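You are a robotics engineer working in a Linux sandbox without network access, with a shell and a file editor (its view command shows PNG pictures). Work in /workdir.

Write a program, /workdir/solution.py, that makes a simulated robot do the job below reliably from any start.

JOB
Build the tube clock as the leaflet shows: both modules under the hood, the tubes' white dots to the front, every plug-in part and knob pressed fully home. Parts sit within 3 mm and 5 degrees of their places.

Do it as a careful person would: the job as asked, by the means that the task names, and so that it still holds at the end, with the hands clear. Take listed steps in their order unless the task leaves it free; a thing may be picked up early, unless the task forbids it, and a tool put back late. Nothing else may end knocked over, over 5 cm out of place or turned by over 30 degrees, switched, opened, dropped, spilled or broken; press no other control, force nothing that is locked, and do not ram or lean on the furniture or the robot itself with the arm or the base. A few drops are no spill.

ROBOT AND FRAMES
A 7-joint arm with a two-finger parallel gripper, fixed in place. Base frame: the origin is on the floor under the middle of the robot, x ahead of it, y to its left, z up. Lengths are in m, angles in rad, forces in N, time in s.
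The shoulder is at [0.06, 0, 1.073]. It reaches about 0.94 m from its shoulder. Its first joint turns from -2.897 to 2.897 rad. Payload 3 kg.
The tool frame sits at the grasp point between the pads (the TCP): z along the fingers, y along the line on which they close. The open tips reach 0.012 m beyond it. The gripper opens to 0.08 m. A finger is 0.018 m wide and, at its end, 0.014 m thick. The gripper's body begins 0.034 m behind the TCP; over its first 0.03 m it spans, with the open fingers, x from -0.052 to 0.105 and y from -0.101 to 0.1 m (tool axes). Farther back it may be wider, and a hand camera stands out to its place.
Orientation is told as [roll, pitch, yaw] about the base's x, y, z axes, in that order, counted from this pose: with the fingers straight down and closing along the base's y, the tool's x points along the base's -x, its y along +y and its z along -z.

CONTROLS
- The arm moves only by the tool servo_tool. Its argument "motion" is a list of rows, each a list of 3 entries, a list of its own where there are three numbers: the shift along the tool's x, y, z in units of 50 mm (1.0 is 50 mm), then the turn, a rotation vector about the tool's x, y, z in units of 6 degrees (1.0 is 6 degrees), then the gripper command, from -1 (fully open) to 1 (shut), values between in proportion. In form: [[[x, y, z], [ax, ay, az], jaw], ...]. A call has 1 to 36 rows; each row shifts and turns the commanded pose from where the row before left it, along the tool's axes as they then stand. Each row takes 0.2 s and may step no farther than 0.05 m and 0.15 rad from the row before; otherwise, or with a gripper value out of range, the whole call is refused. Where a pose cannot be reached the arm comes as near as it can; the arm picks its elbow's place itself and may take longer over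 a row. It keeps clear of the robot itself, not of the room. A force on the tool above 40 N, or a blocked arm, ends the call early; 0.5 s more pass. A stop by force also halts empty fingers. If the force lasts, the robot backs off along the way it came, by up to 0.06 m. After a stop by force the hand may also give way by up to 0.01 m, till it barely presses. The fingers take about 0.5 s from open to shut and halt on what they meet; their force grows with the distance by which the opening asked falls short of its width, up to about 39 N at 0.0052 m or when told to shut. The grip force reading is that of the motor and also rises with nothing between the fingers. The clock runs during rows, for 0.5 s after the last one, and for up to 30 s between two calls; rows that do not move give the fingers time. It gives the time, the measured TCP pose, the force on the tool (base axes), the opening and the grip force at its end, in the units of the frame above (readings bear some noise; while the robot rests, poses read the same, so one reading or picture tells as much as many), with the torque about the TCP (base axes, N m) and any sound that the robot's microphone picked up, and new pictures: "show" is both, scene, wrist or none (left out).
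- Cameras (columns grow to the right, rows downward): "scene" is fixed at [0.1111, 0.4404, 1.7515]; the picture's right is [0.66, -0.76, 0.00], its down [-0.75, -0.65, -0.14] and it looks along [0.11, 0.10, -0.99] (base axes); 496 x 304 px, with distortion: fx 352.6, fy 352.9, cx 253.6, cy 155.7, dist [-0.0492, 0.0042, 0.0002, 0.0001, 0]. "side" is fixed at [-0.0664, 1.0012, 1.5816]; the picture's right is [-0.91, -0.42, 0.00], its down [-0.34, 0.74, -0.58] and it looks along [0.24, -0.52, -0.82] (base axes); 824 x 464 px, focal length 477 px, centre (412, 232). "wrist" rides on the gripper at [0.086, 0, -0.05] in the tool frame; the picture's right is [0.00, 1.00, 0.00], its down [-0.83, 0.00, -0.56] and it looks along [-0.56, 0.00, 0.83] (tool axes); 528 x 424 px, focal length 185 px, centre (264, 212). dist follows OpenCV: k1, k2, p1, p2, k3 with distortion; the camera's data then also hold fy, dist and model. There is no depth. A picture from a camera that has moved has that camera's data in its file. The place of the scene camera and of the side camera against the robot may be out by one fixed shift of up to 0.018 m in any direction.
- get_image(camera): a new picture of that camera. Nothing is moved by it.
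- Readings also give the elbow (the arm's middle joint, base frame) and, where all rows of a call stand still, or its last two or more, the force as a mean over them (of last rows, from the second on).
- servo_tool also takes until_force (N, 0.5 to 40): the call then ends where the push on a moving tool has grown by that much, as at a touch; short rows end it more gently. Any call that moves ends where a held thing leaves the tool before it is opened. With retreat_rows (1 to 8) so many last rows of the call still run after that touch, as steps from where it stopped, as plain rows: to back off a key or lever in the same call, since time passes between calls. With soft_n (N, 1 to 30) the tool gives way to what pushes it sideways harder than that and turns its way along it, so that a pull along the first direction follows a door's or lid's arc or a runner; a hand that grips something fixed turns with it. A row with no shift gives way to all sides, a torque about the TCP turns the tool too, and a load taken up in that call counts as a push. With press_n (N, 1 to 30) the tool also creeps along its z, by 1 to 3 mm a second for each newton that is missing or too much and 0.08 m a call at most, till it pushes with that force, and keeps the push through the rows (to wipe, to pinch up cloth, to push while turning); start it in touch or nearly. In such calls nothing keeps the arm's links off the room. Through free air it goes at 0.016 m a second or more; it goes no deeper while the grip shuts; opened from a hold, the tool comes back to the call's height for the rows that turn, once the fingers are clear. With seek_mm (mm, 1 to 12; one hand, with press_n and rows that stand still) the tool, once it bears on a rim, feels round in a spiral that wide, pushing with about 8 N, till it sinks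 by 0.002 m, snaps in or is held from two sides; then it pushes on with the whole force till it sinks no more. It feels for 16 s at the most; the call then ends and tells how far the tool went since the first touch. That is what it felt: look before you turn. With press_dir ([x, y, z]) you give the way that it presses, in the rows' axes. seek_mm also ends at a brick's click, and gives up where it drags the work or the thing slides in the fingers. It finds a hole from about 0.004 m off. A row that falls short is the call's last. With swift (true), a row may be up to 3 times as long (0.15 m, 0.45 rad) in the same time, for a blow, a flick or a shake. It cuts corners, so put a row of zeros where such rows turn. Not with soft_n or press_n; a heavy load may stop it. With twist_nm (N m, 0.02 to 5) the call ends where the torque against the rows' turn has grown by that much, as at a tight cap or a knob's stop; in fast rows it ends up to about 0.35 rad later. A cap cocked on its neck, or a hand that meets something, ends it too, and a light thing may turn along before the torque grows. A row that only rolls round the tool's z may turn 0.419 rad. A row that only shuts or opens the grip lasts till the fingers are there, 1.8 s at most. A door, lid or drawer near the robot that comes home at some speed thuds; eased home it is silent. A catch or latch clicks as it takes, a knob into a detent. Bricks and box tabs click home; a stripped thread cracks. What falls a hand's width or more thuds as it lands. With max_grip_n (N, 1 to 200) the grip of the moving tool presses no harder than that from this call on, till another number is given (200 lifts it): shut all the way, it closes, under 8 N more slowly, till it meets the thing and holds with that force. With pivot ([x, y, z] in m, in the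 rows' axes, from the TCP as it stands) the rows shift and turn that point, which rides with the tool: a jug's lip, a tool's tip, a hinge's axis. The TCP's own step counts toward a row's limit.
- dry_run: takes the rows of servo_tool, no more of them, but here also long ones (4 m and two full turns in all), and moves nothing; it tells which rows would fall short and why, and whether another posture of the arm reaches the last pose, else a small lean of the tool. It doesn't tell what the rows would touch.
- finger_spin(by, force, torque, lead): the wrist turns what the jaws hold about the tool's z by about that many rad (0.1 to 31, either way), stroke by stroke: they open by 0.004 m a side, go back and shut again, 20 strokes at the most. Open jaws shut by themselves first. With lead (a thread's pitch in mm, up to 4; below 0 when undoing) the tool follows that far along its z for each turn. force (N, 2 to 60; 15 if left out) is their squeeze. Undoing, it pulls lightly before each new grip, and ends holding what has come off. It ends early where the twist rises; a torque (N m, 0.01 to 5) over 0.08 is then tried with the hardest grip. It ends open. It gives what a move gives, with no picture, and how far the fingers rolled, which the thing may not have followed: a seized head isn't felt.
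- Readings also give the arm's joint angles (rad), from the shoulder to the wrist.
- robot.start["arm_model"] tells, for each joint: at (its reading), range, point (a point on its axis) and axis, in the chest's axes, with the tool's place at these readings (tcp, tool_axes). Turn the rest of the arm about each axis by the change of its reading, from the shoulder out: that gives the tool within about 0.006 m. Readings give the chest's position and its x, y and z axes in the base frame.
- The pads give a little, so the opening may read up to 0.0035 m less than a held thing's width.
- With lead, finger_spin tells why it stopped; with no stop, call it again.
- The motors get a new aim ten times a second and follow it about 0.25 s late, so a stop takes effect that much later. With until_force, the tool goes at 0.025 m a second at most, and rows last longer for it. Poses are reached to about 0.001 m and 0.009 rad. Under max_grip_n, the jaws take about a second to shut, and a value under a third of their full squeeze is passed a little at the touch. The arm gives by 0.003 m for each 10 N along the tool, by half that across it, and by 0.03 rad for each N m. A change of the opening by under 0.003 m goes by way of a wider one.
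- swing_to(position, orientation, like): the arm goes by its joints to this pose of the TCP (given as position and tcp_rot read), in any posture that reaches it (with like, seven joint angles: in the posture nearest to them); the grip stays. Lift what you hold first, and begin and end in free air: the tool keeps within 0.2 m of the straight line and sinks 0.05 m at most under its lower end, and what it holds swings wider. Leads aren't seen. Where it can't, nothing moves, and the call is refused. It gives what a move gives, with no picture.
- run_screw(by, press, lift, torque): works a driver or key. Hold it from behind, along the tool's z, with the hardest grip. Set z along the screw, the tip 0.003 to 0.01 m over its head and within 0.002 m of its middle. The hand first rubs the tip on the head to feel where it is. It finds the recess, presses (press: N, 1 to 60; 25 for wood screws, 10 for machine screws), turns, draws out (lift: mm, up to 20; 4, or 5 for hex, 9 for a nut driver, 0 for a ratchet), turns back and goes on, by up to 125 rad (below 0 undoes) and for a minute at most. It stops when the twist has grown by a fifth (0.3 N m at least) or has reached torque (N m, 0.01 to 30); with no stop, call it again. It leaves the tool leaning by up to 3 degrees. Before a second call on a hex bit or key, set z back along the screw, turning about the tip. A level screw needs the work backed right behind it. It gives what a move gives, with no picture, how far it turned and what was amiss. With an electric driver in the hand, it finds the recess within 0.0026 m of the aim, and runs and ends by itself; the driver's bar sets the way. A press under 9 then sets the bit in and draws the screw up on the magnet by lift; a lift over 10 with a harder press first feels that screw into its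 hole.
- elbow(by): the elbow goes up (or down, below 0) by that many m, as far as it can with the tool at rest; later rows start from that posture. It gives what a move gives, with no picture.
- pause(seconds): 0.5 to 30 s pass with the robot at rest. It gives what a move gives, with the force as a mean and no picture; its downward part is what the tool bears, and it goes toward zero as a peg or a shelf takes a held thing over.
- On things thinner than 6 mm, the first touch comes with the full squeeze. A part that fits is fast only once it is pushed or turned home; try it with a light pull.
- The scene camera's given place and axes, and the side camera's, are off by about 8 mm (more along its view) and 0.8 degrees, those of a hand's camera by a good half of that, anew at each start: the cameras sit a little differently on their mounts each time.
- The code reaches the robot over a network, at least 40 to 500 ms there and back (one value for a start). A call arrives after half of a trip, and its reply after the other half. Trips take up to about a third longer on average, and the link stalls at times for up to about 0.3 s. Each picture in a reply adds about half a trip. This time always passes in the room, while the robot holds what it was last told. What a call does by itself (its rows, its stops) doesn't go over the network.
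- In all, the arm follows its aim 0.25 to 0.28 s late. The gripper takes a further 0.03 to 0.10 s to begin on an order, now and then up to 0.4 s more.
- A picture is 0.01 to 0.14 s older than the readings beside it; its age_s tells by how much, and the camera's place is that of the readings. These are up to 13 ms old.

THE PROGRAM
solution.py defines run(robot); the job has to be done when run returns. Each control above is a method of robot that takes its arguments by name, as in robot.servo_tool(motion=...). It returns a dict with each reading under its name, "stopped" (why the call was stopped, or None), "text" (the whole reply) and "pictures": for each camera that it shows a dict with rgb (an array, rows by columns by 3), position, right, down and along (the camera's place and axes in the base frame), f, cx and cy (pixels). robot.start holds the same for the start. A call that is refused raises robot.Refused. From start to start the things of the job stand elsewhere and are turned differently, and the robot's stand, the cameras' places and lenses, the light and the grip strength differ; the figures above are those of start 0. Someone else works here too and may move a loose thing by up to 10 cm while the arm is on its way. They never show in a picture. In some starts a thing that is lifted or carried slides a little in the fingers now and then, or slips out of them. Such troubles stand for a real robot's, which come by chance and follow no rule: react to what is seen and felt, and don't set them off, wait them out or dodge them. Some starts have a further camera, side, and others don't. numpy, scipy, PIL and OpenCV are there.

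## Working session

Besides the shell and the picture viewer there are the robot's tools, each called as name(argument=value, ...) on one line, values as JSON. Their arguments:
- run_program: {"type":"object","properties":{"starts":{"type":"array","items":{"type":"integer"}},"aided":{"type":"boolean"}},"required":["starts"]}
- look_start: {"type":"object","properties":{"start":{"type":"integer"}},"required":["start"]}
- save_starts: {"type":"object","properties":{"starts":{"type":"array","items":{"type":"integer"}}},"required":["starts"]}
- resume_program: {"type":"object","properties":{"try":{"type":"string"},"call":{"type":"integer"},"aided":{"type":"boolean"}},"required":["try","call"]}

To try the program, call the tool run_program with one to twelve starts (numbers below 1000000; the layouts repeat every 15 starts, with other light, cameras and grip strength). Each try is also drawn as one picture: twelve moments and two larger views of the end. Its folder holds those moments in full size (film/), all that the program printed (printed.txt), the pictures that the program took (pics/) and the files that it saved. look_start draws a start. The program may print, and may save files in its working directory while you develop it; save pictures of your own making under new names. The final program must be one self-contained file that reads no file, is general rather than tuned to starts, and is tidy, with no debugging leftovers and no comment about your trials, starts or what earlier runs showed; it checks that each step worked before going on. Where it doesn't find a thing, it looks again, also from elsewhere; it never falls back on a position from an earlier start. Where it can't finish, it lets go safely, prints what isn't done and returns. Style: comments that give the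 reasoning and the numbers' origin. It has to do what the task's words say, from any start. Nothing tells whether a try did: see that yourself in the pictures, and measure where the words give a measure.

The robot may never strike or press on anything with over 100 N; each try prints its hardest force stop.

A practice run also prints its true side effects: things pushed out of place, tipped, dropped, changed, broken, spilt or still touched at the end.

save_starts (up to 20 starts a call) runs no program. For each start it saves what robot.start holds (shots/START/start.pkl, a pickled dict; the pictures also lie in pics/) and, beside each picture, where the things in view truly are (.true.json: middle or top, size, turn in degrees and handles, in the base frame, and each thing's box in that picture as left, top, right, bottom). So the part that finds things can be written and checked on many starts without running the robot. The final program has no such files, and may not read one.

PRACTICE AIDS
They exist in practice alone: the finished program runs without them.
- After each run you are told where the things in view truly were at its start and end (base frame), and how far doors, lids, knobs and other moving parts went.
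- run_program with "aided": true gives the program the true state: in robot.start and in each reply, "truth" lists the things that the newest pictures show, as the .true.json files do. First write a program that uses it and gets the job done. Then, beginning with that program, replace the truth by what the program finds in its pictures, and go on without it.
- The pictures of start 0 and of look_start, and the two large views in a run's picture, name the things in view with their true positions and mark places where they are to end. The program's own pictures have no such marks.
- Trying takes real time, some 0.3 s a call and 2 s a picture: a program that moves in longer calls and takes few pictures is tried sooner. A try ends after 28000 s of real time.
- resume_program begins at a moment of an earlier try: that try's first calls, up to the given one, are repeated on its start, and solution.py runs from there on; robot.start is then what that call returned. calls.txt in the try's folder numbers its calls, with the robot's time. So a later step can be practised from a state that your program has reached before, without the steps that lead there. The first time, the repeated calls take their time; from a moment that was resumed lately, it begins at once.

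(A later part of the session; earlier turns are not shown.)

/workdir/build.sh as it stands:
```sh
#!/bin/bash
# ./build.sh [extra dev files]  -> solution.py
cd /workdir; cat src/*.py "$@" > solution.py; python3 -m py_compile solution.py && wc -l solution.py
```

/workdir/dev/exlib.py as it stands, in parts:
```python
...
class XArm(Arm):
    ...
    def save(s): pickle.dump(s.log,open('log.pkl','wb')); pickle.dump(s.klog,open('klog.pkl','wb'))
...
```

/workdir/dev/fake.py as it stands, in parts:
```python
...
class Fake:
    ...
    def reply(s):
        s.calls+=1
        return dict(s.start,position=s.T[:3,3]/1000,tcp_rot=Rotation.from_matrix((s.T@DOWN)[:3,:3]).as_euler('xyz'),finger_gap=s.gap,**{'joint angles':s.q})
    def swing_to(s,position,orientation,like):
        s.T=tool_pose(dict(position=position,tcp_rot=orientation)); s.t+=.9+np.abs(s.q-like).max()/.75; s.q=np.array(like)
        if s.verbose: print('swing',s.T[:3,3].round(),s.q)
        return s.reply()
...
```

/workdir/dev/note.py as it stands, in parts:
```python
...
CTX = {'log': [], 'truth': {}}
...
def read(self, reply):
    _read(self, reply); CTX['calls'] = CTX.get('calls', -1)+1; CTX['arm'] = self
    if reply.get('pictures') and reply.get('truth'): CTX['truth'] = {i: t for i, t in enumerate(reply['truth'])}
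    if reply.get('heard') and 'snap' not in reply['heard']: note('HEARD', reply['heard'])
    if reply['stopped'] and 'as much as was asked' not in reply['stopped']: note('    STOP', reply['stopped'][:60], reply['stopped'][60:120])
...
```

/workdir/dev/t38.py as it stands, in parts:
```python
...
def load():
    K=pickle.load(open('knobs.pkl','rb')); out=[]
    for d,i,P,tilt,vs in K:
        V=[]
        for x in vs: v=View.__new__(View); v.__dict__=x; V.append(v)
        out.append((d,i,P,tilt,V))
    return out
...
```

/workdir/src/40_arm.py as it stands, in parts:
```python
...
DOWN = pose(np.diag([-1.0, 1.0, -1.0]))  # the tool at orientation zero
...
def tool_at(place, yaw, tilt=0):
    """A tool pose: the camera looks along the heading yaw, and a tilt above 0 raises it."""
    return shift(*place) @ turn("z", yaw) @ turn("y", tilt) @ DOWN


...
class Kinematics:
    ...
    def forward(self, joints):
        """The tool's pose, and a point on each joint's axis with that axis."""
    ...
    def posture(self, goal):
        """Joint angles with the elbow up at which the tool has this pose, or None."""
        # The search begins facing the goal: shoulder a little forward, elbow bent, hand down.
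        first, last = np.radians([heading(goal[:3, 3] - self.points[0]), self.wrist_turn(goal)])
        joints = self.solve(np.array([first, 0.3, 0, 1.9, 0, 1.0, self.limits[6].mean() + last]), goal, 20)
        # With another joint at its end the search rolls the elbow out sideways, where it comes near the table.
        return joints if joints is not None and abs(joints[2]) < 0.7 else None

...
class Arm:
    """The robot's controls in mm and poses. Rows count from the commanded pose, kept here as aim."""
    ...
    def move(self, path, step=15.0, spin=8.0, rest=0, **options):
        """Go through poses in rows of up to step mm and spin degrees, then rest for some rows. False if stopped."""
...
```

run_program(starts=[151,164,167], aided=true)

```text
start 151: the program ran to its end; ended at 311 s after 157 calls; force stops 0; side effects: none; picture: runs/031_start151/film.png
truly, at the start (base frame, m): clock hood middle [0.269, 0.368, 0.766], turned -45.0 degrees; blue power module middle [0.417, 0.198, 0.762], turned -45.0 degrees; purple timer module middle [0.099, 0.516, 0.762], turned -45.0 degrees; number tube middle [0.156, 0.679, 0.786], turned -45.0 degrees; number tube middle [0.205, 0.629, 0.786], turned -45.0 degrees; number tube middle [0.53, 0.304, 0.786], turned -45.0 degrees; number tube middle [0.58, 0.255, 0.786], turned -45.0 degrees; colon lamp middle [0.12, 0.637, 0.779], turned -89.0 degrees; brass knob middle [0.092, 0.615, 0.758], turned -45.0 degrees; brass knob middle [0.495, 0.212, 0.758], turned -45.0 degrees; clock base middle [0.361, 0.46, 0.783], turned -45.0 degrees; clock board middle [0.318, 0.417, 0.75], turned -45.0 degrees
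truly, at the end (base frame, m): clock hood middle [0.269, 0.368, 0.766], turned -45.0 degrees; blue power module middle [0.417, 0.198, 0.762], turned -45.0 degrees; purple timer module middle [0.099, 0.516, 0.762], turned -45.0 degrees; number tube middle [0.156, 0.679, 0.786], turned -45.0 degrees; number tube middle [0.205, 0.629, 0.786], turned -45.0 degrees; number tube middle [0.53, 0.304, 0.786], turned -45.0 degrees; number tube middle [0.58, 0.255, 0.786], turned -45.0 degrees; colon lamp middle [0.12, 0.637, 0.779], turned -89.0 degrees; brass knob middle [0.259, 0.561, 0.814], turned -121.0 degrees; brass knob middle [0.462, 0.357, 0.814], turned 24.0 degrees; clock base middle [0.36, 0.459, 0.783], turned -45.0 degrees; clock board middle [0.318, 0.417, 0.75], turned -45.0 degrees; clock leaflet middle [0.632, 0.564, 0.873], turned -35.0 degrees
True

start 164: the program crashed; ended at 11 s after 38 calls; force stops 0; side effects: none; picture: runs/031_start164/film.png
truly, at the start (base frame, m): clock hood middle [0.163, 0.403, 0.766], turned -45.0 degrees; blue power module middle [0.311, 0.233, 0.762], turned -45.0 degrees; purple timer module middle [-0.007, 0.551, 0.762], turned -45.0 degrees; number tube middle [0.049, 0.714, 0.786], turned -45.0 degrees; number tube middle [0.099, 0.665, 0.786], turned -45.0 degrees; number tube middle [0.424, 0.339, 0.786], turned -45.0 degrees; number tube middle [0.447, 0.236, 0.761], turned -32.0 degrees; colon lamp middle [0.112, 0.736, 0.779], turned 4.0 degrees; brass knob middle [-0.014, 0.651, 0.758], turned -45.0 degrees; brass knob middle [0.389, 0.247, 0.758], turned -45.0 degrees
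truly, at the end (base frame, m): clock hood middle [0.163, 0.403, 0.766], turned -45.0 degrees; blue power module middle [0.311, 0.233, 0.762], turned -45.0 degrees; purple timer module middle [-0.007, 0.551, 0.762], turned -45.0 degrees; number tube middle [0.049, 0.714, 0.786], turned -45.0 degrees; number tube middle [0.099, 0.665, 0.786], turned -45.0 degrees; number tube middle [0.424, 0.339, 0.786], turned -45.0 degrees; number tube middle [0.447, 0.236, 0.761], turned -32.0 degrees; colon lamp middle [0.112, 0.736, 0.779], turned 4.0 degrees; brass knob middle [-0.014, 0.651, 0.758], turned -45.0 degrees; brass knob middle [0.389, 0.247, 0.758], turned -45.0 degrees
Traceback (most recent call last):
  File "solution.py", line 2239, in run
    try: _run(robot)
         ~~~~^^^^^^^
  File "solution.py", line 2246, in _run
    job = Job(robot); job.get_bearings(); b, pilot = job.bench, job.pilot
                      ~~~~~~~~~~~~~~~~^^
  File "solution.py", line 2049, in get_bearings
    views = eyes.sweep(20 * self.surveys)
  File "solution.py", line 1227, in sweep
    return [self.look(apply(mat, (*point, 0)), heading(mat[:3, 1]) + yaw + swerve, tilt, 310)
            ~~~~~~~~~^^^^^^^^^^^^^^^^^^^^^^^^^^^^^^^^^^^^^^^^^^^^^^^^^^^^^^^^^^^^^^^^^^^^^^^^
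  File "solution.py", line 1221, in look
    raise Setback("there is no place to look from")
<run_path>.Setback: there is no place to look from

start 167: the program ran to its end; ended at 319 s after 157 calls; force stops 0; side effects: none; picture: runs/031_start167/film.png
truly, at the start (base frame, m): clock hood middle [0.198, 0.509, 0.766], turned -45.0 degrees; blue power module middle [0.346, 0.339, 0.762], turned -45.0 degrees; purple timer module middle [0.028, 0.658, 0.762], turned -45.0 degrees; number tube middle [0.085, 0.82, 0.786], turned -45.0 degrees; number tube middle [0.134, 0.771, 0.786], turned -45.0 degrees; number tube middle [0.46, 0.445, 0.786], turned -45.0 degrees; number tube middle [0.509, 0.396, 0.786], turned -45.0 degrees; colon lamp middle [0.273, 0.74, 0.779], turned -176.0 degrees; brass knob middle [0.002, 0.762, 0.758], turned -69.0 degrees; brass knob middle [0.413, 0.362, 0.758], turned 70.0 degrees; clock board middle [0.247, 0.559, 0.75], turned -45.0 degrees; clock base middle [0.29, 0.601, 0.783], turned -45.0 degrees
truly, at the end (base frame, m): clock hood middle [0.198, 0.509, 0.766], turned -45.0 degrees; blue power module middle [0.346, 0.339, 0.762], turned -45.0 degrees; purple timer module middle [0.028, 0.658, 0.762], turned -45.0 degrees; number tube middle [0.085, 0.82, 0.786], turned -45.0 degrees; number tube middle [0.134, 0.771, 0.786], turned -45.0 degrees; number tube middle [0.46, 0.446, 0.786], turned -45.0 degrees; number tube middle [0.509, 0.396, 0.786], turned -45.0 degrees; colon lamp middle [0.273, 0.74, 0.779], turned -176.0 degrees; brass knob middle [0.188, 0.703, 0.814], turned 138.0 degrees; brass knob middle [0.391, 0.499, 0.814], turned 114.0 degrees; clock base middle [0.29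, 0.601, 0.783], turned -45.0 degrees; clock board middle [0.248, 0.559, 0.75], turned -45.0 degrees; clock leaflet middle [0.427, 0.839, 0.873], turned -29.0 degrees
True
```

```bash
cd /workdir; cat runs/031_start164/notes.txt | cut -c1-200 | head -50; cat runs/031_start164/calls.txt | cut -c1-220 | head -45
```

```text
0/0/0 mat 0.42
0/0/0   swing refused (-24.2 390.3 1033.1) (1 -0.7 1.1 2.4 0.6 1.2 1.7) (1.3 -0.5 0.6 2.6 0 0.9 1.7)
0/0/0   swing refused (-24.2 390.3 1033.1) (1 -0.7 1.1 2.4 0.6 1.2 1.7) (1.3 -0.5 0.6 2.6 0 0.9 1.7)
0/0/0   swing refused (-29.7 384.1 1045.6) (1 -0.7 1.1 2.4 0.6 1.2 1.7) (1.3 -0.5 0.6 2.6 0.1 0.9 1.7)
0/0/0   swing refused (-39.8 374.9 1068.9) (1 -0.7 1.1 2.4 0.6 1.2 1.7) (1.3 -0.6 0.6 2.6 0.1 1 1.6)
3/1/0   swing refused (-47.9 367 1110.4) (1 -0.7 1 2.4 0.6 1.2 1.7) (1.3 -0.7 0.5 2.5 0.1 1.1 1.6)
4/2/0   swing refused (50.8 361.6 1135.8) (1 -0.7 0.9 2.2 0.6 1.4 1.7) (1.7 -0.7 0 2.6 -0.4 1.2 1.5)
4/2/0   swing refused (94.2 380.7 969.5) (1 -0.7 0.9 2.2 0.6 1.4 1.7) (1.5 -0.4 0 2.8 -0.1 0.7 1.2)
4/2/0   swing refused (94.2 380.7 969.5) (1 -0.7 0.9 2.2 0.6 1.4 1.7) (1.5 -0.4 0 2.8 -0.1 0.7 1.2)
4/2/0   swing refused (94.2 380.7 969.5) (1 -0.7 0.9 2.2 0.6 1.4 1.7) (1.5 -0.4 0 2.8 -0.1 0.7 1.2)
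4/2/0   swing refused (94.2 380.7 1009.5) (1 -0.7 0.9 2.2 0.6 1.4 1.7) (1.5 -0.4 0 2.7 -0.1 0.8 1.2)
4/2/0   swing refused (94.2 380.7 1072.4) (1 -0.7 0.9 2.2 0.6 1.4 1.7) (1.5 -0.5 0 2.6 -0.1 1 1.1)
4/2/0   swing refused (94.2 380.7 1142.4) (1 -0.7 0.9 2.2 0.6 1.4 1.7) (1.5 -0.6 0 2.5 -0.1 1.2 1.1)
4/2/0   swing refused (71.7 309.7 1041.7) (1 -0.7 0.9 2.2 0.6 1.4 1.7) (1.6 -0.8 0 2.9 -0.1 1 0.8)
4/2/0   swing refused (71.7 309.7 1041.7) (1 -0.7 0.9 2.2 0.6 1.4 1.7) (1.6 -0.8 0 2.9 -0.1 1 0.8)
4/2/0   swing refused (71.7 309.7 1041.7) (1 -0.7 0.9 2.2 0.6 1.4 1.7) (1.6 -0.8 0 2.9 -0.1 1 0.8)
4/2/0   swing refused (71.7 309.7 1041.7) (1 -0.7 0.9 2.2 0.6 1.4 1.7) (1.6 -0.8 0 2.9 -0.1 1 0.8)
4/2/0   swing refused (71.7 309.7 1072.4) (1 -0.7 0.9 2.2 0.6 1.4 1.7) (1.6 -0.8 0 2.8 -0.1 1.1 0.8)
4/2/0   swing refused (71.7 309.7 1142.4) (1 -0.7 0.9 2.2 0.6 1.4 1.7) (1.6 -0.9 0 2.6 -0.1 1.3 0.8)
4/2/0   swing refused (144.2 402.7 989.9) (1 -0.7 0.9 2.2 0.6 1.4 1.7) (1.3 -0.2 0 2.5 0.2 1 0.8)
4/2/0   swing refused (144.2 402.7 989.9) (1 -0.7 0.9 2.2 0.6 1.4 1.7) (1.3 -0.2 0 2.5 0.2 1 0.8)
4/2/0   swing refused (144.2 402.7 989.9) (1 -0.7 0.9 2.2 0.6 1.4 1.7) (1.3 -0.2 0 2.5 0.2 1 0.8)
4/2/0   swing refused (144.2 402.7 1012.4) (1 -0.7 0.9 2.2 0.6 1.4 1.7) (1.3 -0.3 0 2.5 0.2 1 0.8)
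4/2/0   swing refused (144.2 402.7 1069.9) (1 -0.7 0.9 2.2 0.6 1.4 1.7) (1.3 -0.3 0 2.4 0.1 1.2 0.8)
4/2/0   swing refused (144.2 402.7 1142.4) (1 -0.7 0.9 2.2 0.6 1.4 1.7) (1.3 -0.4 0 2.3 0.1 1.4 0.9)
4/2/0   swing refused (56.7 414.1 1005.6) (1 -0.7 0.9 2.2 0.6 1.4 1.7) (1.6 -0.3 0 2.6 -0.1 0.9 1.6)
4/2/0   swing refused (56.7 414.1 1005.6) (1 -0.7 0.9 2.2 0.6 1.4 1.7) (1.6 -0.3 0 2.6 -0.1 0.9 1.6)
4/2/0   swing refused (56.7 414.1 1005.6) (1 -0.7 0.9 2.2 0.6 1.4 1.7) (1.6 -0.3 0 2.6 -0.1 0.9 1.6)
4/2/0   swing refused (56.7 414.1 1005.6) (1 -0.7 0.9 2.2 0.6 1.4 1.7) (1.6 -0.3 0 2.6 -0.1 0.9 1.6)
4/2/0   swing refused (56.7 414.1 1072.4) (1 -0.7 0.9 2.2 0.6 1.4 1.7) (1.6 -0.4 0 2.5 -0.1 1.1 1.6)
4/2/0   swing refused (56.7 414.1 1142.4) (1 -0.7 0.9 2.2 0.6 1.4 1.7) (1.6 -0.5 0 2.4 -0.1 1.2 1.6)
4/2/0   swing refused (158.9 360.4 1032.3) (1 -0.7 0.9 2.2 0.6 1.4 1.7) (1.3 -0.4 0 2.5 0 1.2 0.2)
4/2/0   swing refused (158.9 360.4 1032.3) (1 -0.7 0.9 2.2 0.6 1.4 1.7) (1.3 -0.4 0 2.5 0 1.2 0.2)
4/2/0   swing refused (158.9 360.4 1032.3) (1 -0.7 0.9 2.2 0.6 1.4 1.7) (1.3 -0.4 0 2.5 0 1.2 0.2)
4/2/0   swing refused (158.9 360.4 1032.3) (1 -0.7 0.9 2.2 0.6 1.4 1.7) (1.3 -0.4 0 2.5 0 1.2 0.2)
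4/2/0   swing refused (158.9 360.4 1072.3) (1 -0.7 0.9 2.2 0.6 1.4 1.7) (1.3 -0.4 0 2.5 0 1.3 0.2)
4/2/0   swing refused (158.9 360.4 1142.4) (1 -0.7 0.9 2.2 0.6 1.4 1.7) (1.3 -0.5 0 2.3 0 1.5 0.2)
4/2/0 SETBACK there is no place to look from (-219.1 -329 370.1) (0.2 -1 0.2) 79.90
4/2/0 END cpu 2.14
1 2.9 s swing_to
2 4.3 s swing_to
```

```bash
cd /workdir && for s in 151 167; do echo == $s; sed -n '/TEST/,$p' runs/031_start$s/notes.txt | grep -E 'TEST|bore|fine|SETBACK|plug|put right|HEARD|home' | cut -c1-190; done; cat src/40_arm.py
```

```text
== 151
233/111/38 TEST tip <knob (270.2 -20.2 0.7) t0.0 y2.9 err(-0.01 0.04 -0.32) t0 y0> (85, 95) None
233/111/38 TEST tip <knob (270.2 -20.2 0.7) t0.0 y2.9 err(-0.01 0.04 -0.32) t0 y0> (150, 180) None
233/111/38 TEST tip <knob (270.2 -20.2 0.7) t0.0 y2.9 err(-0.01 0.04 -0.32) t0 y0> (85, 95) None
233/111/38 TEST begins <knob (270.2 -20.2 0.7) t0.0 y2.9 err(-0.01 0.04 -0.32) t0 y0> <knob (-299.8 -19.8 0.4) t0.0 y76.4 err(0 0.1 -0.6) t0 y0>
233/111/38 plug <knob (-299.8 -19.8 0.4) t0.0 y76.4 err(0 0.1 -0.6) t0 y0> [cost 5.7 tcp(0 0 14) tilt 0 (y151 t0 o36 c2.8) -> (-143.8 60.2 56) t0 (y75 t0 o36 c0.0)]
265/128/40    home 18 0.71 -2.35 (-1.6 -1.2 16.1) (-0.05 0.03 0.01) ['snap']
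271/132/41 plug <knob (270.2 -20.2 0.7) t0.0 y2.9 err(-0.01 0.04 -0.32) t0 y0> [cost 2.8 tcp(0 0 14) tilt 0 (y-27 t0 o36 c0.0) -> (144.5 61.1 56) t0 (y45 t0 o36 c0.0)]
299/149/43    home 18 0.51 -2.18 (-1 -0.8 15.6) (0.01 0.03 0.11) ['snap']
== 167
232/108/38 TEST tip <knob (256.1 -22.1 0.3) t0.0 y104.4 err(-0.12 -0.15 0.17) t0 y115> (85, 95) None
232/108/38 TEST tip <knob (256.1 -22.1 0.3) t0.0 y104.4 err(-0.12 -0.15 0.17) t0 y115> (150, 180) None
232/108/38 TEST tip <knob (-316.8 -29.9 0.5) t0.0 y-71.6 err(0.46 -0.26 0.34) t0 y-24> (85, 95) None
232/108/38 TEST begins <knob (256.1 -22.1 0.3) t0.0 y104.4 err(-0.12 -0.15 0.17) t0 y115> <knob (-316.8 -29.9 0.5) t0.0 y-71.6 err(0.46 -0.26 0.34) t0 y-24>
232/108/38 plug <knob (-316.8 -29.9 0.5) t0.0 y-71.6 err(0.46 -0.26 0.34) t0 y-24> [cost 2.8 tcp(0 0 14) tilt 0 (y-132 t0 o36 c0.0) -> (-144 59.9 56) t0 (y75 t0 o36 c0.0)]
266/127/40    home 18 0.91 0.80 (-0.6 -1.9 16.4) (-0.04 0 -0.01) ['snap']
273/131/41 plug <knob (256.1 -22.1 0.3) t0.0 y104.4 err(-0.12 -0.15 0.17) t0 y115> [cost 2.8 tcp(0 0 14) tilt 0 (y14 t0 o36 c0.0) -> (144.4 61 56) t0 (y60 t0 o36 c0.0)]
306/149/43    home 18 1.56 0.18 (-1.3 -2 15.8) (-0.06 0.12 0.07) ['snap']

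# ---------------------------------------------------------------------------
# The arm
# ---------------------------------------------------------------------------

DOWN = pose(np.diag([-1.0, 1.0, -1.0]))  # the tool at orientation zero
STILL = [0.0, 0.0, 0.0]


def tool_pose(reply):
    rotation = Rotation.from_euler("xyz", reply["tcp_rot"]).as_matrix()
    return pose(rotation, np.array(reply["position"]) * 1000) @ DOWN


def tool_at(place, yaw, tilt=0):
    """A tool pose: the camera looks along the heading yaw, and a tilt above 0 raises it."""
    return shift(*place) @ turn("z", yaw) @ turn("y", tilt) @ DOWN


def raised(tool, height):
    return moved(tool, UP * height)


class Setback(Exception):
    """A step did not go as planned."""


class Slip(Setback):
    """A part has shifted in the fingers; all else is as it was."""


class Impasse(Setback):
    """The next part cannot be found or cannot be taken."""


class Kinematics:
    """The arm's own model of its joints, to tell beforehand how it would follow a path."""

    def __init__(self, start):
        model = start["arm_model"]
        chest = pose(np.array(start["chest axes"]).T, np.array(start["chest position"]) * 1000)
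        # Joints stay 0.1 rad from their ends, and the elbow 0.3 rad from straight, which it is at 0.47.
        self.zero, self.limits = np.array(model["at"]), np.array(model["range"]) + [0.1, -0.1]
        self.limits[3, 0] = 0.77
        self.points = apply(chest, np.array(model["point"]) * 1000)
        self.axes = unit(np.array(model["axis"]) @ chest[:3, :3].T)
        self.tool = chest @ pose(np.array(model["tool_axes"]).T, np.array(model["tcp"]) * 1000)
        self.cross = np.cross(np.eye(3)[None], self.axes[:, None])

    def forward(self, joints):
        """The tool's pose, and a point on each joint's axis with that axis."""
        angle = (joints - self.zero)[:, None, None]
        links = np.tile(np.eye(4), (7, 1, 1))
        links[:, :3, :3] += np.sin(angle) * self.cross + (1 - np.cos(angle)) * self.cross @ self.cross
        links[:, :3, 3] = self.points - (links[:, :3, :3] @ self.points[..., None])[..., 0]
        for i in range(1, 7):
            links[i] = links[i - 1] @ links[i]
        points = (links[:, :3, :3] @ self.points[..., None])[..., 0] + links[:, :3, 3]
        return links[6] @ self.tool, points, (links[:, :3, :3] @ self.axes[..., None])[..., 0]

    def forearm(self, joints):
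        _, points, axes = self.forward(joints)
        return Thing(FOREARM, pose(np.c_[np.cross(axes[5], axes[4]), axes[5], axes[4]], points[5]))

    def solve(self, joints, goal, steps=10):
        """The joint angles at a pose, by the least motion from these; None if there are none near."""
        free = np.ones(7)
        for _ in range(steps):
            tool, points, axes = self.forward(joints)
            # Metres and radians are weighed against each other by a lever of 0.3 m.
            error = np.r_[(goal[:3, 3] - tool[:3, 3]) / 1000,
                          0.3 * cv2.Rodrigues(goal[:3, :3] @ tool[:3, :3].T)[0].ravel()]
            size = np.linalg.norm(error)
            if size < 0.0005:
                return joints
            jacobian = np.vstack([np.cross(axes, (tool[:3, 3] - points) / 1000).T, 0.3 * axes.T]) * free
            wish = joints + jacobian.T @ np.linalg.solve(jacobian @ jacobian.T + 3e-4 * np.eye(6),
                                                         error * min(1, 0.12 / size))
            joints = np.clip(wish, *self.limits.T)
            free *= joints == wish
        return None

    def wrist_turn(self, tool):
        """How far (degrees) the last joint is from the middle of its range with the hand at about this pose."""
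        # With the hand down, that joint's angle is the arm's heading less the tool's yaw.
        angle = heading(tool[:3, 3] - self.points[0]) - (heading(tool[:3, 1]) - 90)
        return (angle - np.degrees(self.limits[6].mean()) + 180) % 360 - 180

    def posture(self, goal):
        """Joint angles with the elbow up at which the tool has this pose, or None."""
        # The search begins facing the goal: shoulder a little forward, elbow bent, hand down.
        first, last = np.radians([heading(goal[:3, 3] - self.points[0]), self.wrist_turn(goal)])
        joints = self.solve(np.array([first, 0.3, 0, 1.9, 0, 1.0, self.limits[6].mean() + last]), goal, 20)
        # With another joint at its end the search rolls the elbow out sideways, where it comes near the table.
        return joints if joints is not None and abs(joints[2]) < 0.7 else None

    def follow(self, joints, path):
        """The joint angles at each pose of a path, or None if it takes a joint to its end."""
        found = []
        for goal in path:
            joints = self.solve(joints, goal)
            if joints is None or (joints[:, None] == self.limits).any():
                return None
            found.append(joints)
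        return found


class Arm:
    """The robot's controls in mm and poses. Rows count from the commanded pose, kept here as aim."""

    def __init__(self, robot):
        self.robot, self.kinematics = robot, Kinematics(robot.start)
        self.heard = ""
        self.read(robot.start)
        self.aim, self.jaw = self.pose, max(1 - self.gap / 40, -1)

    def read(self, reply):
        self.reply, self.pose = reply, tool_pose(reply)
        self.joints = np.array(reply["joint angles"])
        self.gap = reply["finger_gap"] * 1000
        self.force = np.array(reply.get("mean force", reply["contact_force"]))
        self.heard += f" {reply.get('heard') or ''}"

    def swing(self, goal, joints):
        """Go to a pose with all joints turning evenly. False if the robot finds no way and stays put."""
        orientation = Rotation.from_matrix((goal @ DOWN)[:3, :3]).as_euler("xyz")
        try:
            self.read(self.robot.swing_to(position=(goal[:3, 3] / 1000).tolist(),
                                          orientation=orientation.tolist(), like=joints.tolist()))
        except self.robot.Refused:
            note("  swing refused", goal[:3, 3], self.joints, joints)
            return False
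        self.aim = goal
        if self.reply["stopped"] or apart(self.pose, goal)[0] > 5:
            self.aim = self.pose
            raise Setback(f"a swing fell short: {self.reply['stopped']}")
        return True

    def move(self, path, step=15.0, spin=8.0, rest=0, **options):
        """Go through poses in rows of up to step mm and spin degrees, then rest for some rows. False if stopped."""
        rows, last = [], self.aim
        for goal in path:
            distance, angle = apart(last, goal)
            count = max(1, int(np.ceil(max(distance / step, angle / spin) - 1e-6)))
            poses = [blend(last, goal, i / count) for i in range(count + 1)]
            for before, after in zip(poses, poses[1:]):
                six = untwist(inverse(before) @ after)
                rows.append((after, [(six[:3] / 50).tolist(), (six[3:] / 6).tolist(), self.jaw]))
            last = goal
        rows += [(last, [STILL, STILL, self.jaw])] * rest
        for first in range(0, len(rows), 36):
            poses, motion = zip(*rows[first:first + 36])
            self.read(self.robot.servo_tool(motion=list(motion), **options))
            if self.reply["stopped"] or "out of reach" in self.reply["text"]:
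                self.aim = self.pose
                return False
            self.aim = poses[-1]
        return True

    def settle(self, goal, within=0.4):
        """Joint friction leaves the tool up to a mm off its aim: correct by the readings."""
        for _ in range(3):
            distance, angle = apart(self.pose, goal)
            if distance < within and angle < 0.5:
                break
            self.aim = blend(self.aim, self.pose, 0.6)
            self.move([goal])

    def grip(self, gap):
        self.jaw = float(np.clip(1 - gap / 40, -1, 1))
        self.move([], rest=2)

    def press(self, force, path=(), rows=8, **options):
        """Push straight down with a force, through some poses and then for some rows."""
        self.move(path, spin=1.5, rest=rows, press_n=force, press_dir=(-self.aim[2, :3]).tolist(), **options)
        # The aim ends below the tool, by what the arm and its joints' friction give: 0.5 mm a newton.
        self.aim = raised(self.pose, -0.5 * max(self.force[2], 0))

    def unload(self):
        """Ease a push off, so that the tool does not lunge when it lets go."""
        if self.force[2] > 4:
            self.press(2, rows=9, soft_n=1)
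```

View /workdir/runs/031_start164/film.png

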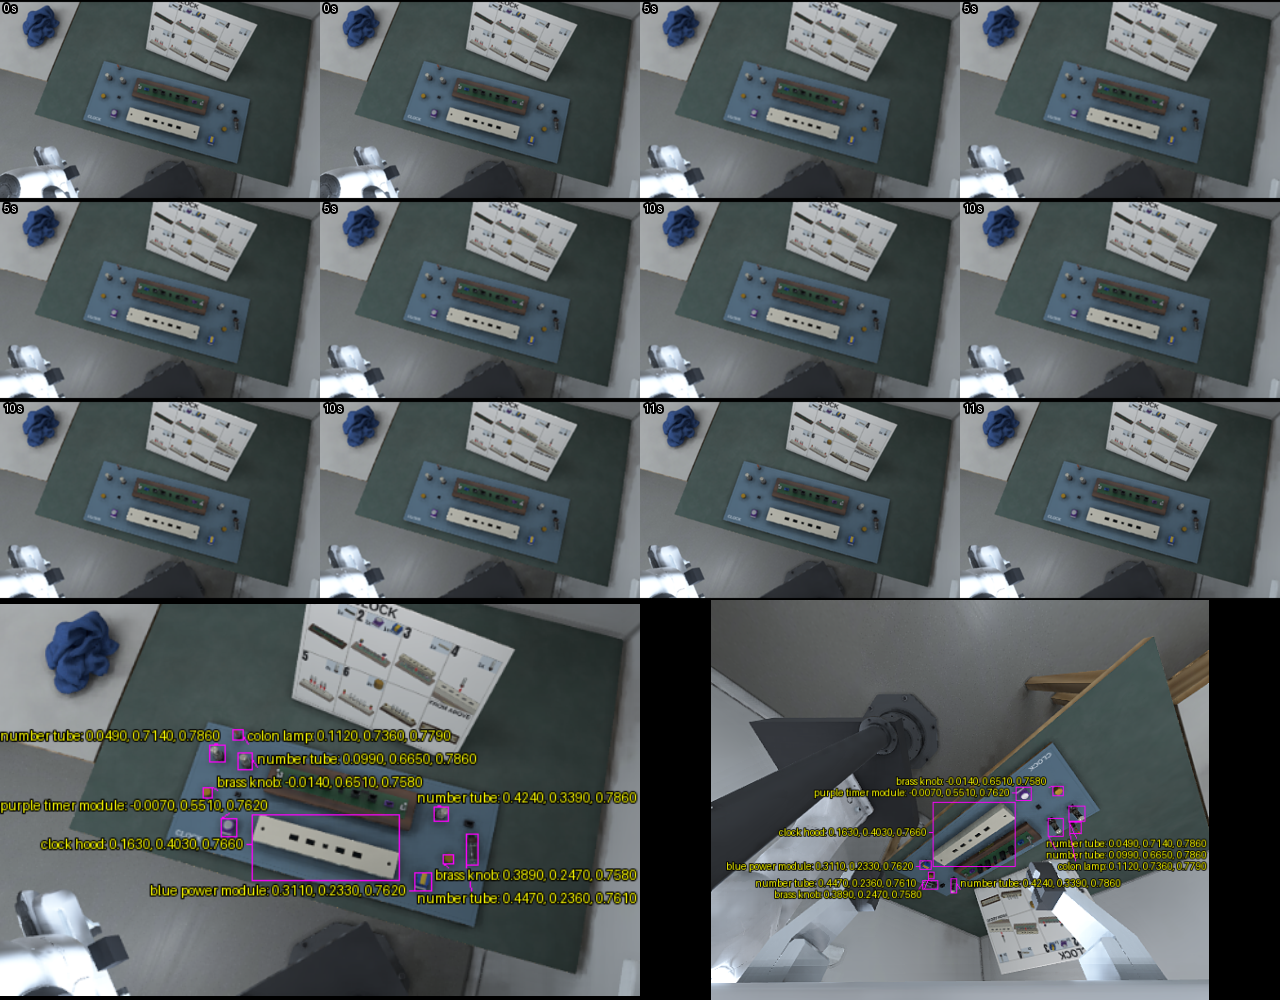

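```bash
cd /workdir && grep -c 'swing refused' runs/*/notes.txt | grep -v ':0'; grep -h -i 'refus' runs/*/printed.txt | cut -c1-300 | sort | uniq -c | sort -rn | head
```

```text
runs/031_start164/notes.txt:36
     22 Setback: a swing was refused: it found no way there; nothing moved.
```

save_starts(starts=[164])

```text
shots/164: start.pkl, pics/000_scene.true.json, pics/000_wrist.true.json, pics/000_side.true.json
```

```bash
cd /workdir && grep -l -i 'refus' runs/*/printed.txt; ls shots | wc -l; python3 - <<'EOF'
import pickle, glob, numpy as np
for f in sorted(glob.glob('shots/*/start.pkl'), key=lambda f:int(f.split('/')[1])):
    s=pickle.load(open(f,'rb')); n=int(f.split('/')[1])
    if n%15==14 or n<4: print(n, s['position'], s['tcp_rot'], s['joint angles'], s['chest position'], np.round(s['chest axes'][0],2), {k:np.round(v['position'],2).tolist() for k,v in s['pictures'].items()})
print(s['arm_model'])
EOF
```

```text
runs/021_start52/printed.txt
runs/021_start59/printed.txt
28
0 [-0.0492, 0.4977, 1.0929] [0.0, 0.0, 0.0] [0.543, -0.344, 1.147, 2.15, 0.342, 1.161, 1.525] [0.0001, -0.0002, 1.073] [1. 0. 0.] {'scene': [0.11, 0.44, 1.75], 'wrist': [-0.13, 0.5, 1.14], 'side': [-0.07, 1.0, 1.58]}
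1 [0.373, 0.4157, 1.0398] [0.0, 0.0, 0.0] [0.913, -0.047, 0.012, 2.21, 0.0, 0.979, 0.925] [0.0001, -0.0, 1.0729] [1. 0. 0.] {'scene': [0.22, 0.23, 1.76], 'wrist': [0.29, 0.42, 1.09], 'side': [-0.35, 0.36, 1.48]}
2 [0.3481, 0.4384, 1.098] [0.0, 0.0, 0.0] [0.988, -0.089, 0.002, 2.101, 0.0, 1.127, 0.99] [-0.0, -0.0, 1.0732] [1. 0. 0.] {'scene': [0.21, 0.13, 2.03], 'wrist': [0.26, 0.44, 1.15], 'side': [-0.32, 0.69, 1.5]}
3 [0.2318, 0.476, 1.0573] [0.0, 0.0, 0.0] [1.201, -0.108, 0.023, 2.232, 0.003, 1.018, 1.222] [0.0002, 0.0001, 1.0731] [1. 0. 0.] {'scene': [0.38, 0.52, 2.13], 'wrist': [0.14, 0.48, 1.11], 'side': [0.36, -0.13, 1.59]}
14 [0.3569, 0.4309, 1.058] [0.0, 0.0, 0.0] [0.963, -0.058, 0.003, 2.173, 0.0, 1.026, 0.967] [0.0002, 0.0, 1.0732] [1. 0. 0.] {'scene': [0.26, 0.27, 1.75], 'wrist': [0.27, 0.43, 1.11], 'side': [-0.47, 0.62, 1.39]}
164 [-0.1843, 0.3667, 1.0432] [0.0, 0.0, 0.0] [0.955, -0.67, 1.098, 2.419, 0.649, 1.159, 1.653] [0.0001, -0.0, 1.073] [1. 0. 0.] {'scene': [0.12, 0.27, 1.74], 'wrist': [-0.27, 0.37, 1.09], 'side': [-0.22, 0.78, 1.55]}
1004 [0.3685, 0.4216, 1.0334] [0.0, 0.0, 0.0] [0.934, -0.033, 0.005, 2.211, 0.0, 0.963, 0.939] [0.0, -0.0002, 1.0731] [1. 0. 0.] {'scene': [0.31, 0.2, 1.73], 'wrist': [0.28, 0.42, 1.08], 'side': [-0.41, 0.8, 1.35]}
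{'at': [0.58521, -0.41382, 0.00855, 2.43735, 0.00384, 1.11823, 0.59149], 'range': [[-2.86234, 2.86234], [-1.72788, 1.72788], [-2.86234, 2.86234], [0.10472, 3.03687], [-2.86234, 2.86234], [-0.57596, 3.12414], [-3.64774, 2.07694]], 'point': [[0.06, 0.0, 0.0], [0.06, 0.0, 0.0], [-0.0459, -0.0702, 0.2893], [0.0166, -0.0279, 0.3225], [0.3331, 0.185, 0.2287], [0.3331, 0.185, 0.2287], [0.4061, 0.2341, 0.1217]], 'axis': [[0.0, 0.0, 1.0], [-0.5524, 0.8336, 0.0], [-0.3352, -0.2221, 0.9156], [-0.5589, 0.8292, -0.0035], [0.7465, 0.5013, -0.4374], [-0.5575, 0.8302, 0.0], [-0.0001, -0.0001, -1.0]], 'slides': [False, False, False, False, False, False, False], 'tcp': [0.4061, 0.234, 0.0217], 'tool_axes': [[-1.0, 0.0001, 0.0001], [0.0001, 1.0, -0.0001], [-0.0001, -0.0001, -1.0]]}
```

```bash
cd /workdir && python3 - <<'EOF'
from PIL import Image
ims=[Image.open(f'shots/164/pics/000_{n}.png') for n in ('scene','side','wrist')]
W=Image.new('RGB',(1400,900))
W.paste(ims[0],(0,0)); W.paste(ims[1],(0,440)); W.paste(ims[2],(840,0)); W.save('pics/a.png'); print([i.size for i in ims])
EOF
grep -h -i refus runs/021_start52/printed.txt runs/021_start59/printed.txt | sort | uniq -c; grep -B3 -A3 -m2 -i 'refused' runs/021_start52/notes.txt runs/021_start59/notes.txt | cut -c1-220
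```

```text
[(496, 304), (824, 464), (528, 424)]
     22 Setback: a swing was refused: it found no way there; nothing moved.
runs/021_start52/notes.txt-33/15/7 calibrated 0.74 (1.2 -0.9 6.8 0.1 0 0.4)
runs/021_start52/notes.txt-33/15/7 leaflet <leaflet (66.1 342.5 -6.1) t0.0 y1.2>
runs/021_start52/notes.txt-33/15/7 seed blue module (220 -92 5) 0.69
runs/021_start52/notes.txt:71/24/9 SETBACK a swing was refused: it found no way there; nothing moved (237.1 -119 166) (-0.2 0.4 -0.4) 80.30
runs/021_start52/notes.txt-104/43/16 base 0.68 0.34
runs/021_start52/notes.txt-104/43/16 hood 0.90 <hood (-1.6 -69.9 -0.3) t0.3 y-0.1 err(-1.4 0.7 -0.9) t0 y0>
runs/021_start52/notes.txt-104/43/16 hood <hood (-0.2 -70.2 -0.2) t0.1 y-0.0 err(0 0.5 -0.7) t0 y0>
runs/021_start52/notes.txt-104/43/16 seed blue module (212 -84 19) 0.66
runs/021_start52/notes.txt:140/52/18 SETBACK a swing was refused: it found no way there; nothing moved (232.1 -118.5 168.7) (-1 0.2 0.3) 80.30
runs/021_start52/notes.txt-170/69/25 base 0.69 0.27
runs/021_start52/notes.txt-170/69/25 hood 0.90 <hood (-1.2 -70.1 -0.1) t0.4 y-0.0 err(-1 0.7 -0.7) t0 y0>
runs/021_start52/notes.txt-170/69/25 hood <hood (-0.2 -70.1 -0.1) t0.1 y-0.1 err(0 0.6 -0.7) t0 y0>
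--
runs/021_start59/notes.txt-31/15/7 calibrated 0.69 (3.7 0.1 4.1 -0.1 0.3 -0.2)
runs/021_start59/notes.txt-31/15/7 leaflet <leaflet (39.5 331.2 -10.6) t0.0 y-8.1>
runs/021_start59/notes.txt-31/15/7 seed blue module (216 -88 12) 0.54
runs/021_start59/notes.txt:65/22/9 SETBACK a swing was refused: it found no way there; nothing moved (266.4 -121.3 161.8) (0.8 -0.1 0.9) 80.20
runs/021_start59/notes.txt-100/41/16 base 0.69 0.39
runs/021_start59/notes.txt-100/41/16 hood 0.91 <hood (-0.3 -70.1 0.1) t0.4 y-0.1 err(-0.6 -0.3 -0.3) t0 y0>
runs/021_start59/notes.txt-100/41/16 hood <hood (0.2 -70.1 0.2) t0.1 y-0.0 err(-0.2 -0.37 -0.19) t0 y0>
--
runs/021_start59/notes.txt-163/64/25 hood 0.91 <hood (-0.8 -70.1 0.4) t0.1 y0.1 err(-1.2 -0.4 0.1) t0 y0>
runs/021_start59/notes.txt-163/64/25 hood <hood (0.2 -70.1 0.1) t0.0 y0.1 err(-0.19 -0.44 -0.28) t0 y0>
runs/021_start59/notes.txt-163/64/25 seed blue module (216 -88 12) 0.50
runs/021_start59/notes.txt:197/71/27 SETBACK a swing was refused: it found no way there; nothing moved (266.4 -120.8 161.4) (-0.3 0 -0.5) 80.20
runs/021_start59/notes.txt-231/90/34 base 0.72 0.31
runs/021_start59/notes.txt-231/90/34 hood 0.91 <hood (-1.5 -69.8 -0.1) t0.3 y-0.2 err(-2 0 -0.5) t0 y0>
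runs/021_start59/notes.txt-231/90/34 hood <hood (0.1 -70.2 0.1) t0.4 y-0.0 err(-0.36 -0.42 -0.3) t0 y0>
```

View /workdir/pics/a.png

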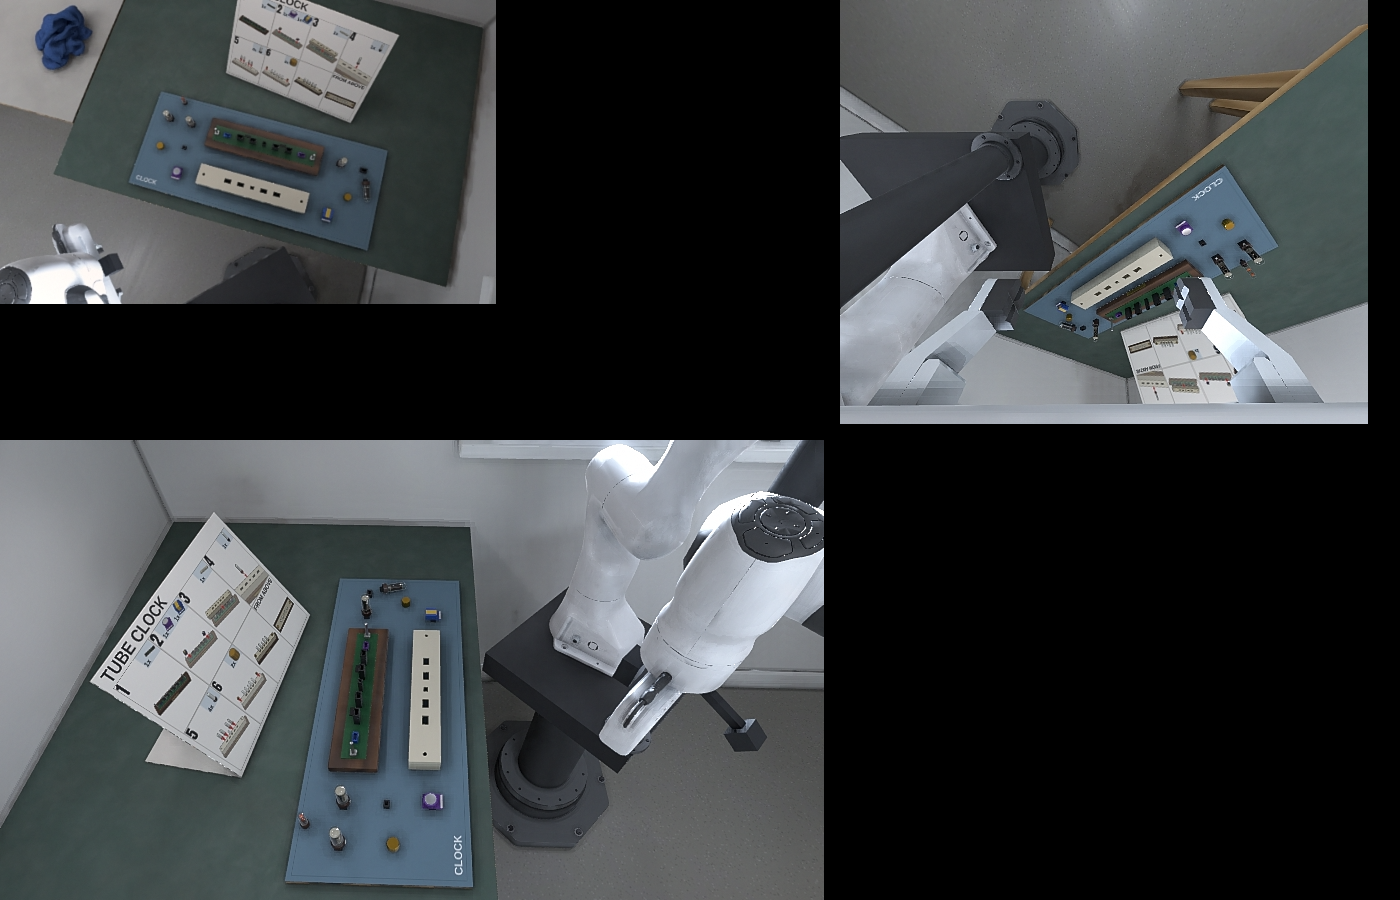

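```bash
cd /workdir && cat > dev/ex10.py <<'EOF'

def run(robot):
    CTX['out'] = open('notes.txt', 'w')
    arm = Arm(robot); K = arm.kinematics
    def sw(goal, like):
        o = Rotation.from_matrix((goal @ DOWN)[:3, :3]).as_euler("xyz")
        try:
            arm.read(robot.swing_to(position=(goal[:3, 3] / 1000).tolist(), orientation=o.tolist(), **({'like': like.tolist()} if like is not None else {})))
            arm.aim = goal
            print('ok', goal[:3,3].round(), arm.joints, arm.reply['elbow']); return True
        except robot.Refused as e:
            print('refused', goal[:3,3].round(), None if like is None else like.round(2), e); return False
    q0 = arm.joints; q1 = np.array([1.7, -0.7, 0, 2.6, -0.4, 1.2, 1.5])
    for s in np.linspace(0, 1, 11)[1:]:
        q = q0 + (q1 - q0) * s
        if not sw(K.forward(q)[0], q): break
    goal = tool_at((94, 381, 1050), 45)
    print(arm.move([goal], step=30), arm.reply['text'][:600])
    q = K.posture(goal); sw(goal, q)
    robot.get_image(camera='side')
EOF
./build.sh dev/note.py dev/ex10.py
```

```text
2261 solution.py
```

run_program(starts=[164], aided=true)

```text
start 164: the program ran to its end; ended at 6 s after 6 calls; force stops 0; side effects: none; picture: runs/033_start164/film.png
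truly, at the start (base frame, m): clock hood middle [0.163, 0.403, 0.766], turned -45.0 degrees; blue power module middle [0.311, 0.233, 0.762], turned -45.0 degrees; purple timer module middle [-0.007, 0.551, 0.762], turned -45.0 degrees; number tube middle [0.049, 0.714, 0.786], turned -45.0 degrees; number tube middle [0.099, 0.665, 0.786], turned -45.0 degrees; number tube middle [0.424, 0.339, 0.786], turned -45.0 degrees; number tube middle [0.447, 0.236, 0.761], turned -32.0 degrees; colon lamp middle [0.112, 0.736, 0.779], turned 4.0 degrees; brass knob middle [-0.014, 0.651, 0.758], turned -45.0 degrees; brass knob middle [0.389, 0.247, 0.758], turned -45.0 degrees
truly, at the end (base frame, m): clock hood middle [0.163, 0.403, 0.766], turned -45.0 degrees; blue power module middle [0.311, 0.233, 0.762], turned -45.0 degrees; purple timer module middle [-0.007, 0.551, 0.762], turned -45.0 degrees; number tube middle [0.049, 0.714, 0.786], turned -45.0 degrees; number tube middle [0.099, 0.665, 0.786], turned -45.0 degrees; number tube middle [0.424, 0.339, 0.786], turned -45.0 degrees; number tube middle [0.447, 0.236, 0.761], turned -32.0 degrees; colon lamp middle [0.112, 0.736, 0.779], turned 4.0 degrees; brass knob middle [-0.014, 0.651, 0.758], turned -45.0 degrees; brass knob middle [0.389, 0.247, 0.758], turned -45.0 degrees; clock board middle [0.212, 0.453, 0.75], turned -45.0 degrees; clock base middle [0.255, 0.495, 0.783], turned -45.0 degrees
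ok [-159.  367. 1064.] [ 1.031 -0.675  0.988  2.44   0.548  1.161  1.632] [-0.0827, -0.1022, 1.3465]
ok [-133.  367. 1082.] [ 1.1   -0.682  0.881  2.457  0.447  1.168  1.613] [-0.0705, -0.1099, 1.3518]
refused [-106.  366. 1098.] [ 1.18 -0.68  0.77  2.47  0.33  1.17  1.61] it found no way there; nothing moved
False time_s: 5.3
position: [-0.0382, 0.3742, 1.0686]
tcp_rot: [0.021, -0.054, 0.37]
contact_force: [0.0, 0.0, -0.9]
torque: [-0.02, 0.01, -0.03]
finger_gap: 0.0799
gripper_force: 0.0
joint angles: [0.363, -1.468, 1.047, 2.478, 1.072, 1.74, 0.569]
elbow: [-0.2543, -0.0413, 1.1433]
out of reach, approached as far as the arm can: row 4 (row 4: the arm would meet the robot's body; short by 0.019 m and 0.052 rad)
joints allow a turn about the tool's z of: [0.0, -0.175]
chest position: [0.0001, -0.0, 1.073]
chest axes: [[1.0, -0.0001, 0.0], [0.0001, 1.0, 0.0], [0.0, 0.0, 1.0]]
refused [  94.  381. 1050.] [ 1.48 -0.49 -0.    2.62  0.    1.01  0.7 ] it found no way there; nothing moved
```

save_starts(starts=[2000,2001,2002,2003,2004,2005,2006,2007,2008,2009,2010,2011,2012,2013,2014,2015,2016,2017,2018,2019])

```text
shots/2000: start.pkl, pics/000_scene.true.json, pics/000_wrist.true.json, pics/000_side.true.json
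shots/2001: start.pkl, pics/000_scene.true.json, pics/000_wrist.true.json, pics/000_side.true.json
shots/2002: start.pkl, pics/000_scene.true.json, pics/000_wrist.true.json, pics/000_side.true.json
shots/2003: start.pkl, pics/000_scene.true.json, pics/000_wrist.true.json, pics/000_side.true.json
shots/2004: start.pkl, pics/000_scene.true.json, pics/000_wrist.true.json, pics/000_side.true.json
shots/2005: start.pkl, pics/000_scene.true.json, pics/000_wrist.true.json, pics/000_side.true.json
shots/2006: start.pkl, pics/000_scene.true.json, pics/000_wrist.true.json, pics/000_side.true.json
shots/2007: start.pkl, pics/000_scene.true.json, pics/000_wrist.true.json, pics/000_side.true.json
shots/2008: start.pkl, pics/000_scene.true.json, pics/000_wrist.true.json, pics/000_side.true.json
shots/2009: start.pkl, pics/000_scene.true.json, pics/000_wrist.true.json, pics/000_side.true.json
shots/2010: start.pkl, pics/000_scene.true.json, pics/000_wrist.true.json, pics/000_side.true.json
shots/2011: start.pkl, pics/000_scene.true.json, pics/000_wrist.true.json, pics/000_side.true.json
shots/2012: start.pkl, pics/000_scene.true.json, pics/000_wrist.true.json, pics/000_side.true.json
shots/2013: start.pkl, pics/000_scene.true.json, pics/000_wrist.true.json, pics/000_side.true.json
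shots/2014: start.pkl, pics/000_scene.true.json, pics/000_wrist.true.json, pics/000_side.true.json
shots/2015: start.pkl, pics/000_scene.true.json, pics/000_wrist.true.json, pics/000_side.true.json
shots/2016: start.pkl, pics/000_scene.true.json, pics/000_wrist.true.json, pics/000_side.true.json
shots/2017: start.pkl, pics/000_scene.true.json, pics/000_wrist.true.json, pics/000_side.true.json
shots/2018: start.pkl, pics/000_scene.true.json, pics/000_wrist.true.json, pics/000_side.true.json
shots/2019: start.pkl, pics/000_scene.true.json, pics/000_wrist.true.json, pics/000_side.true.json
```

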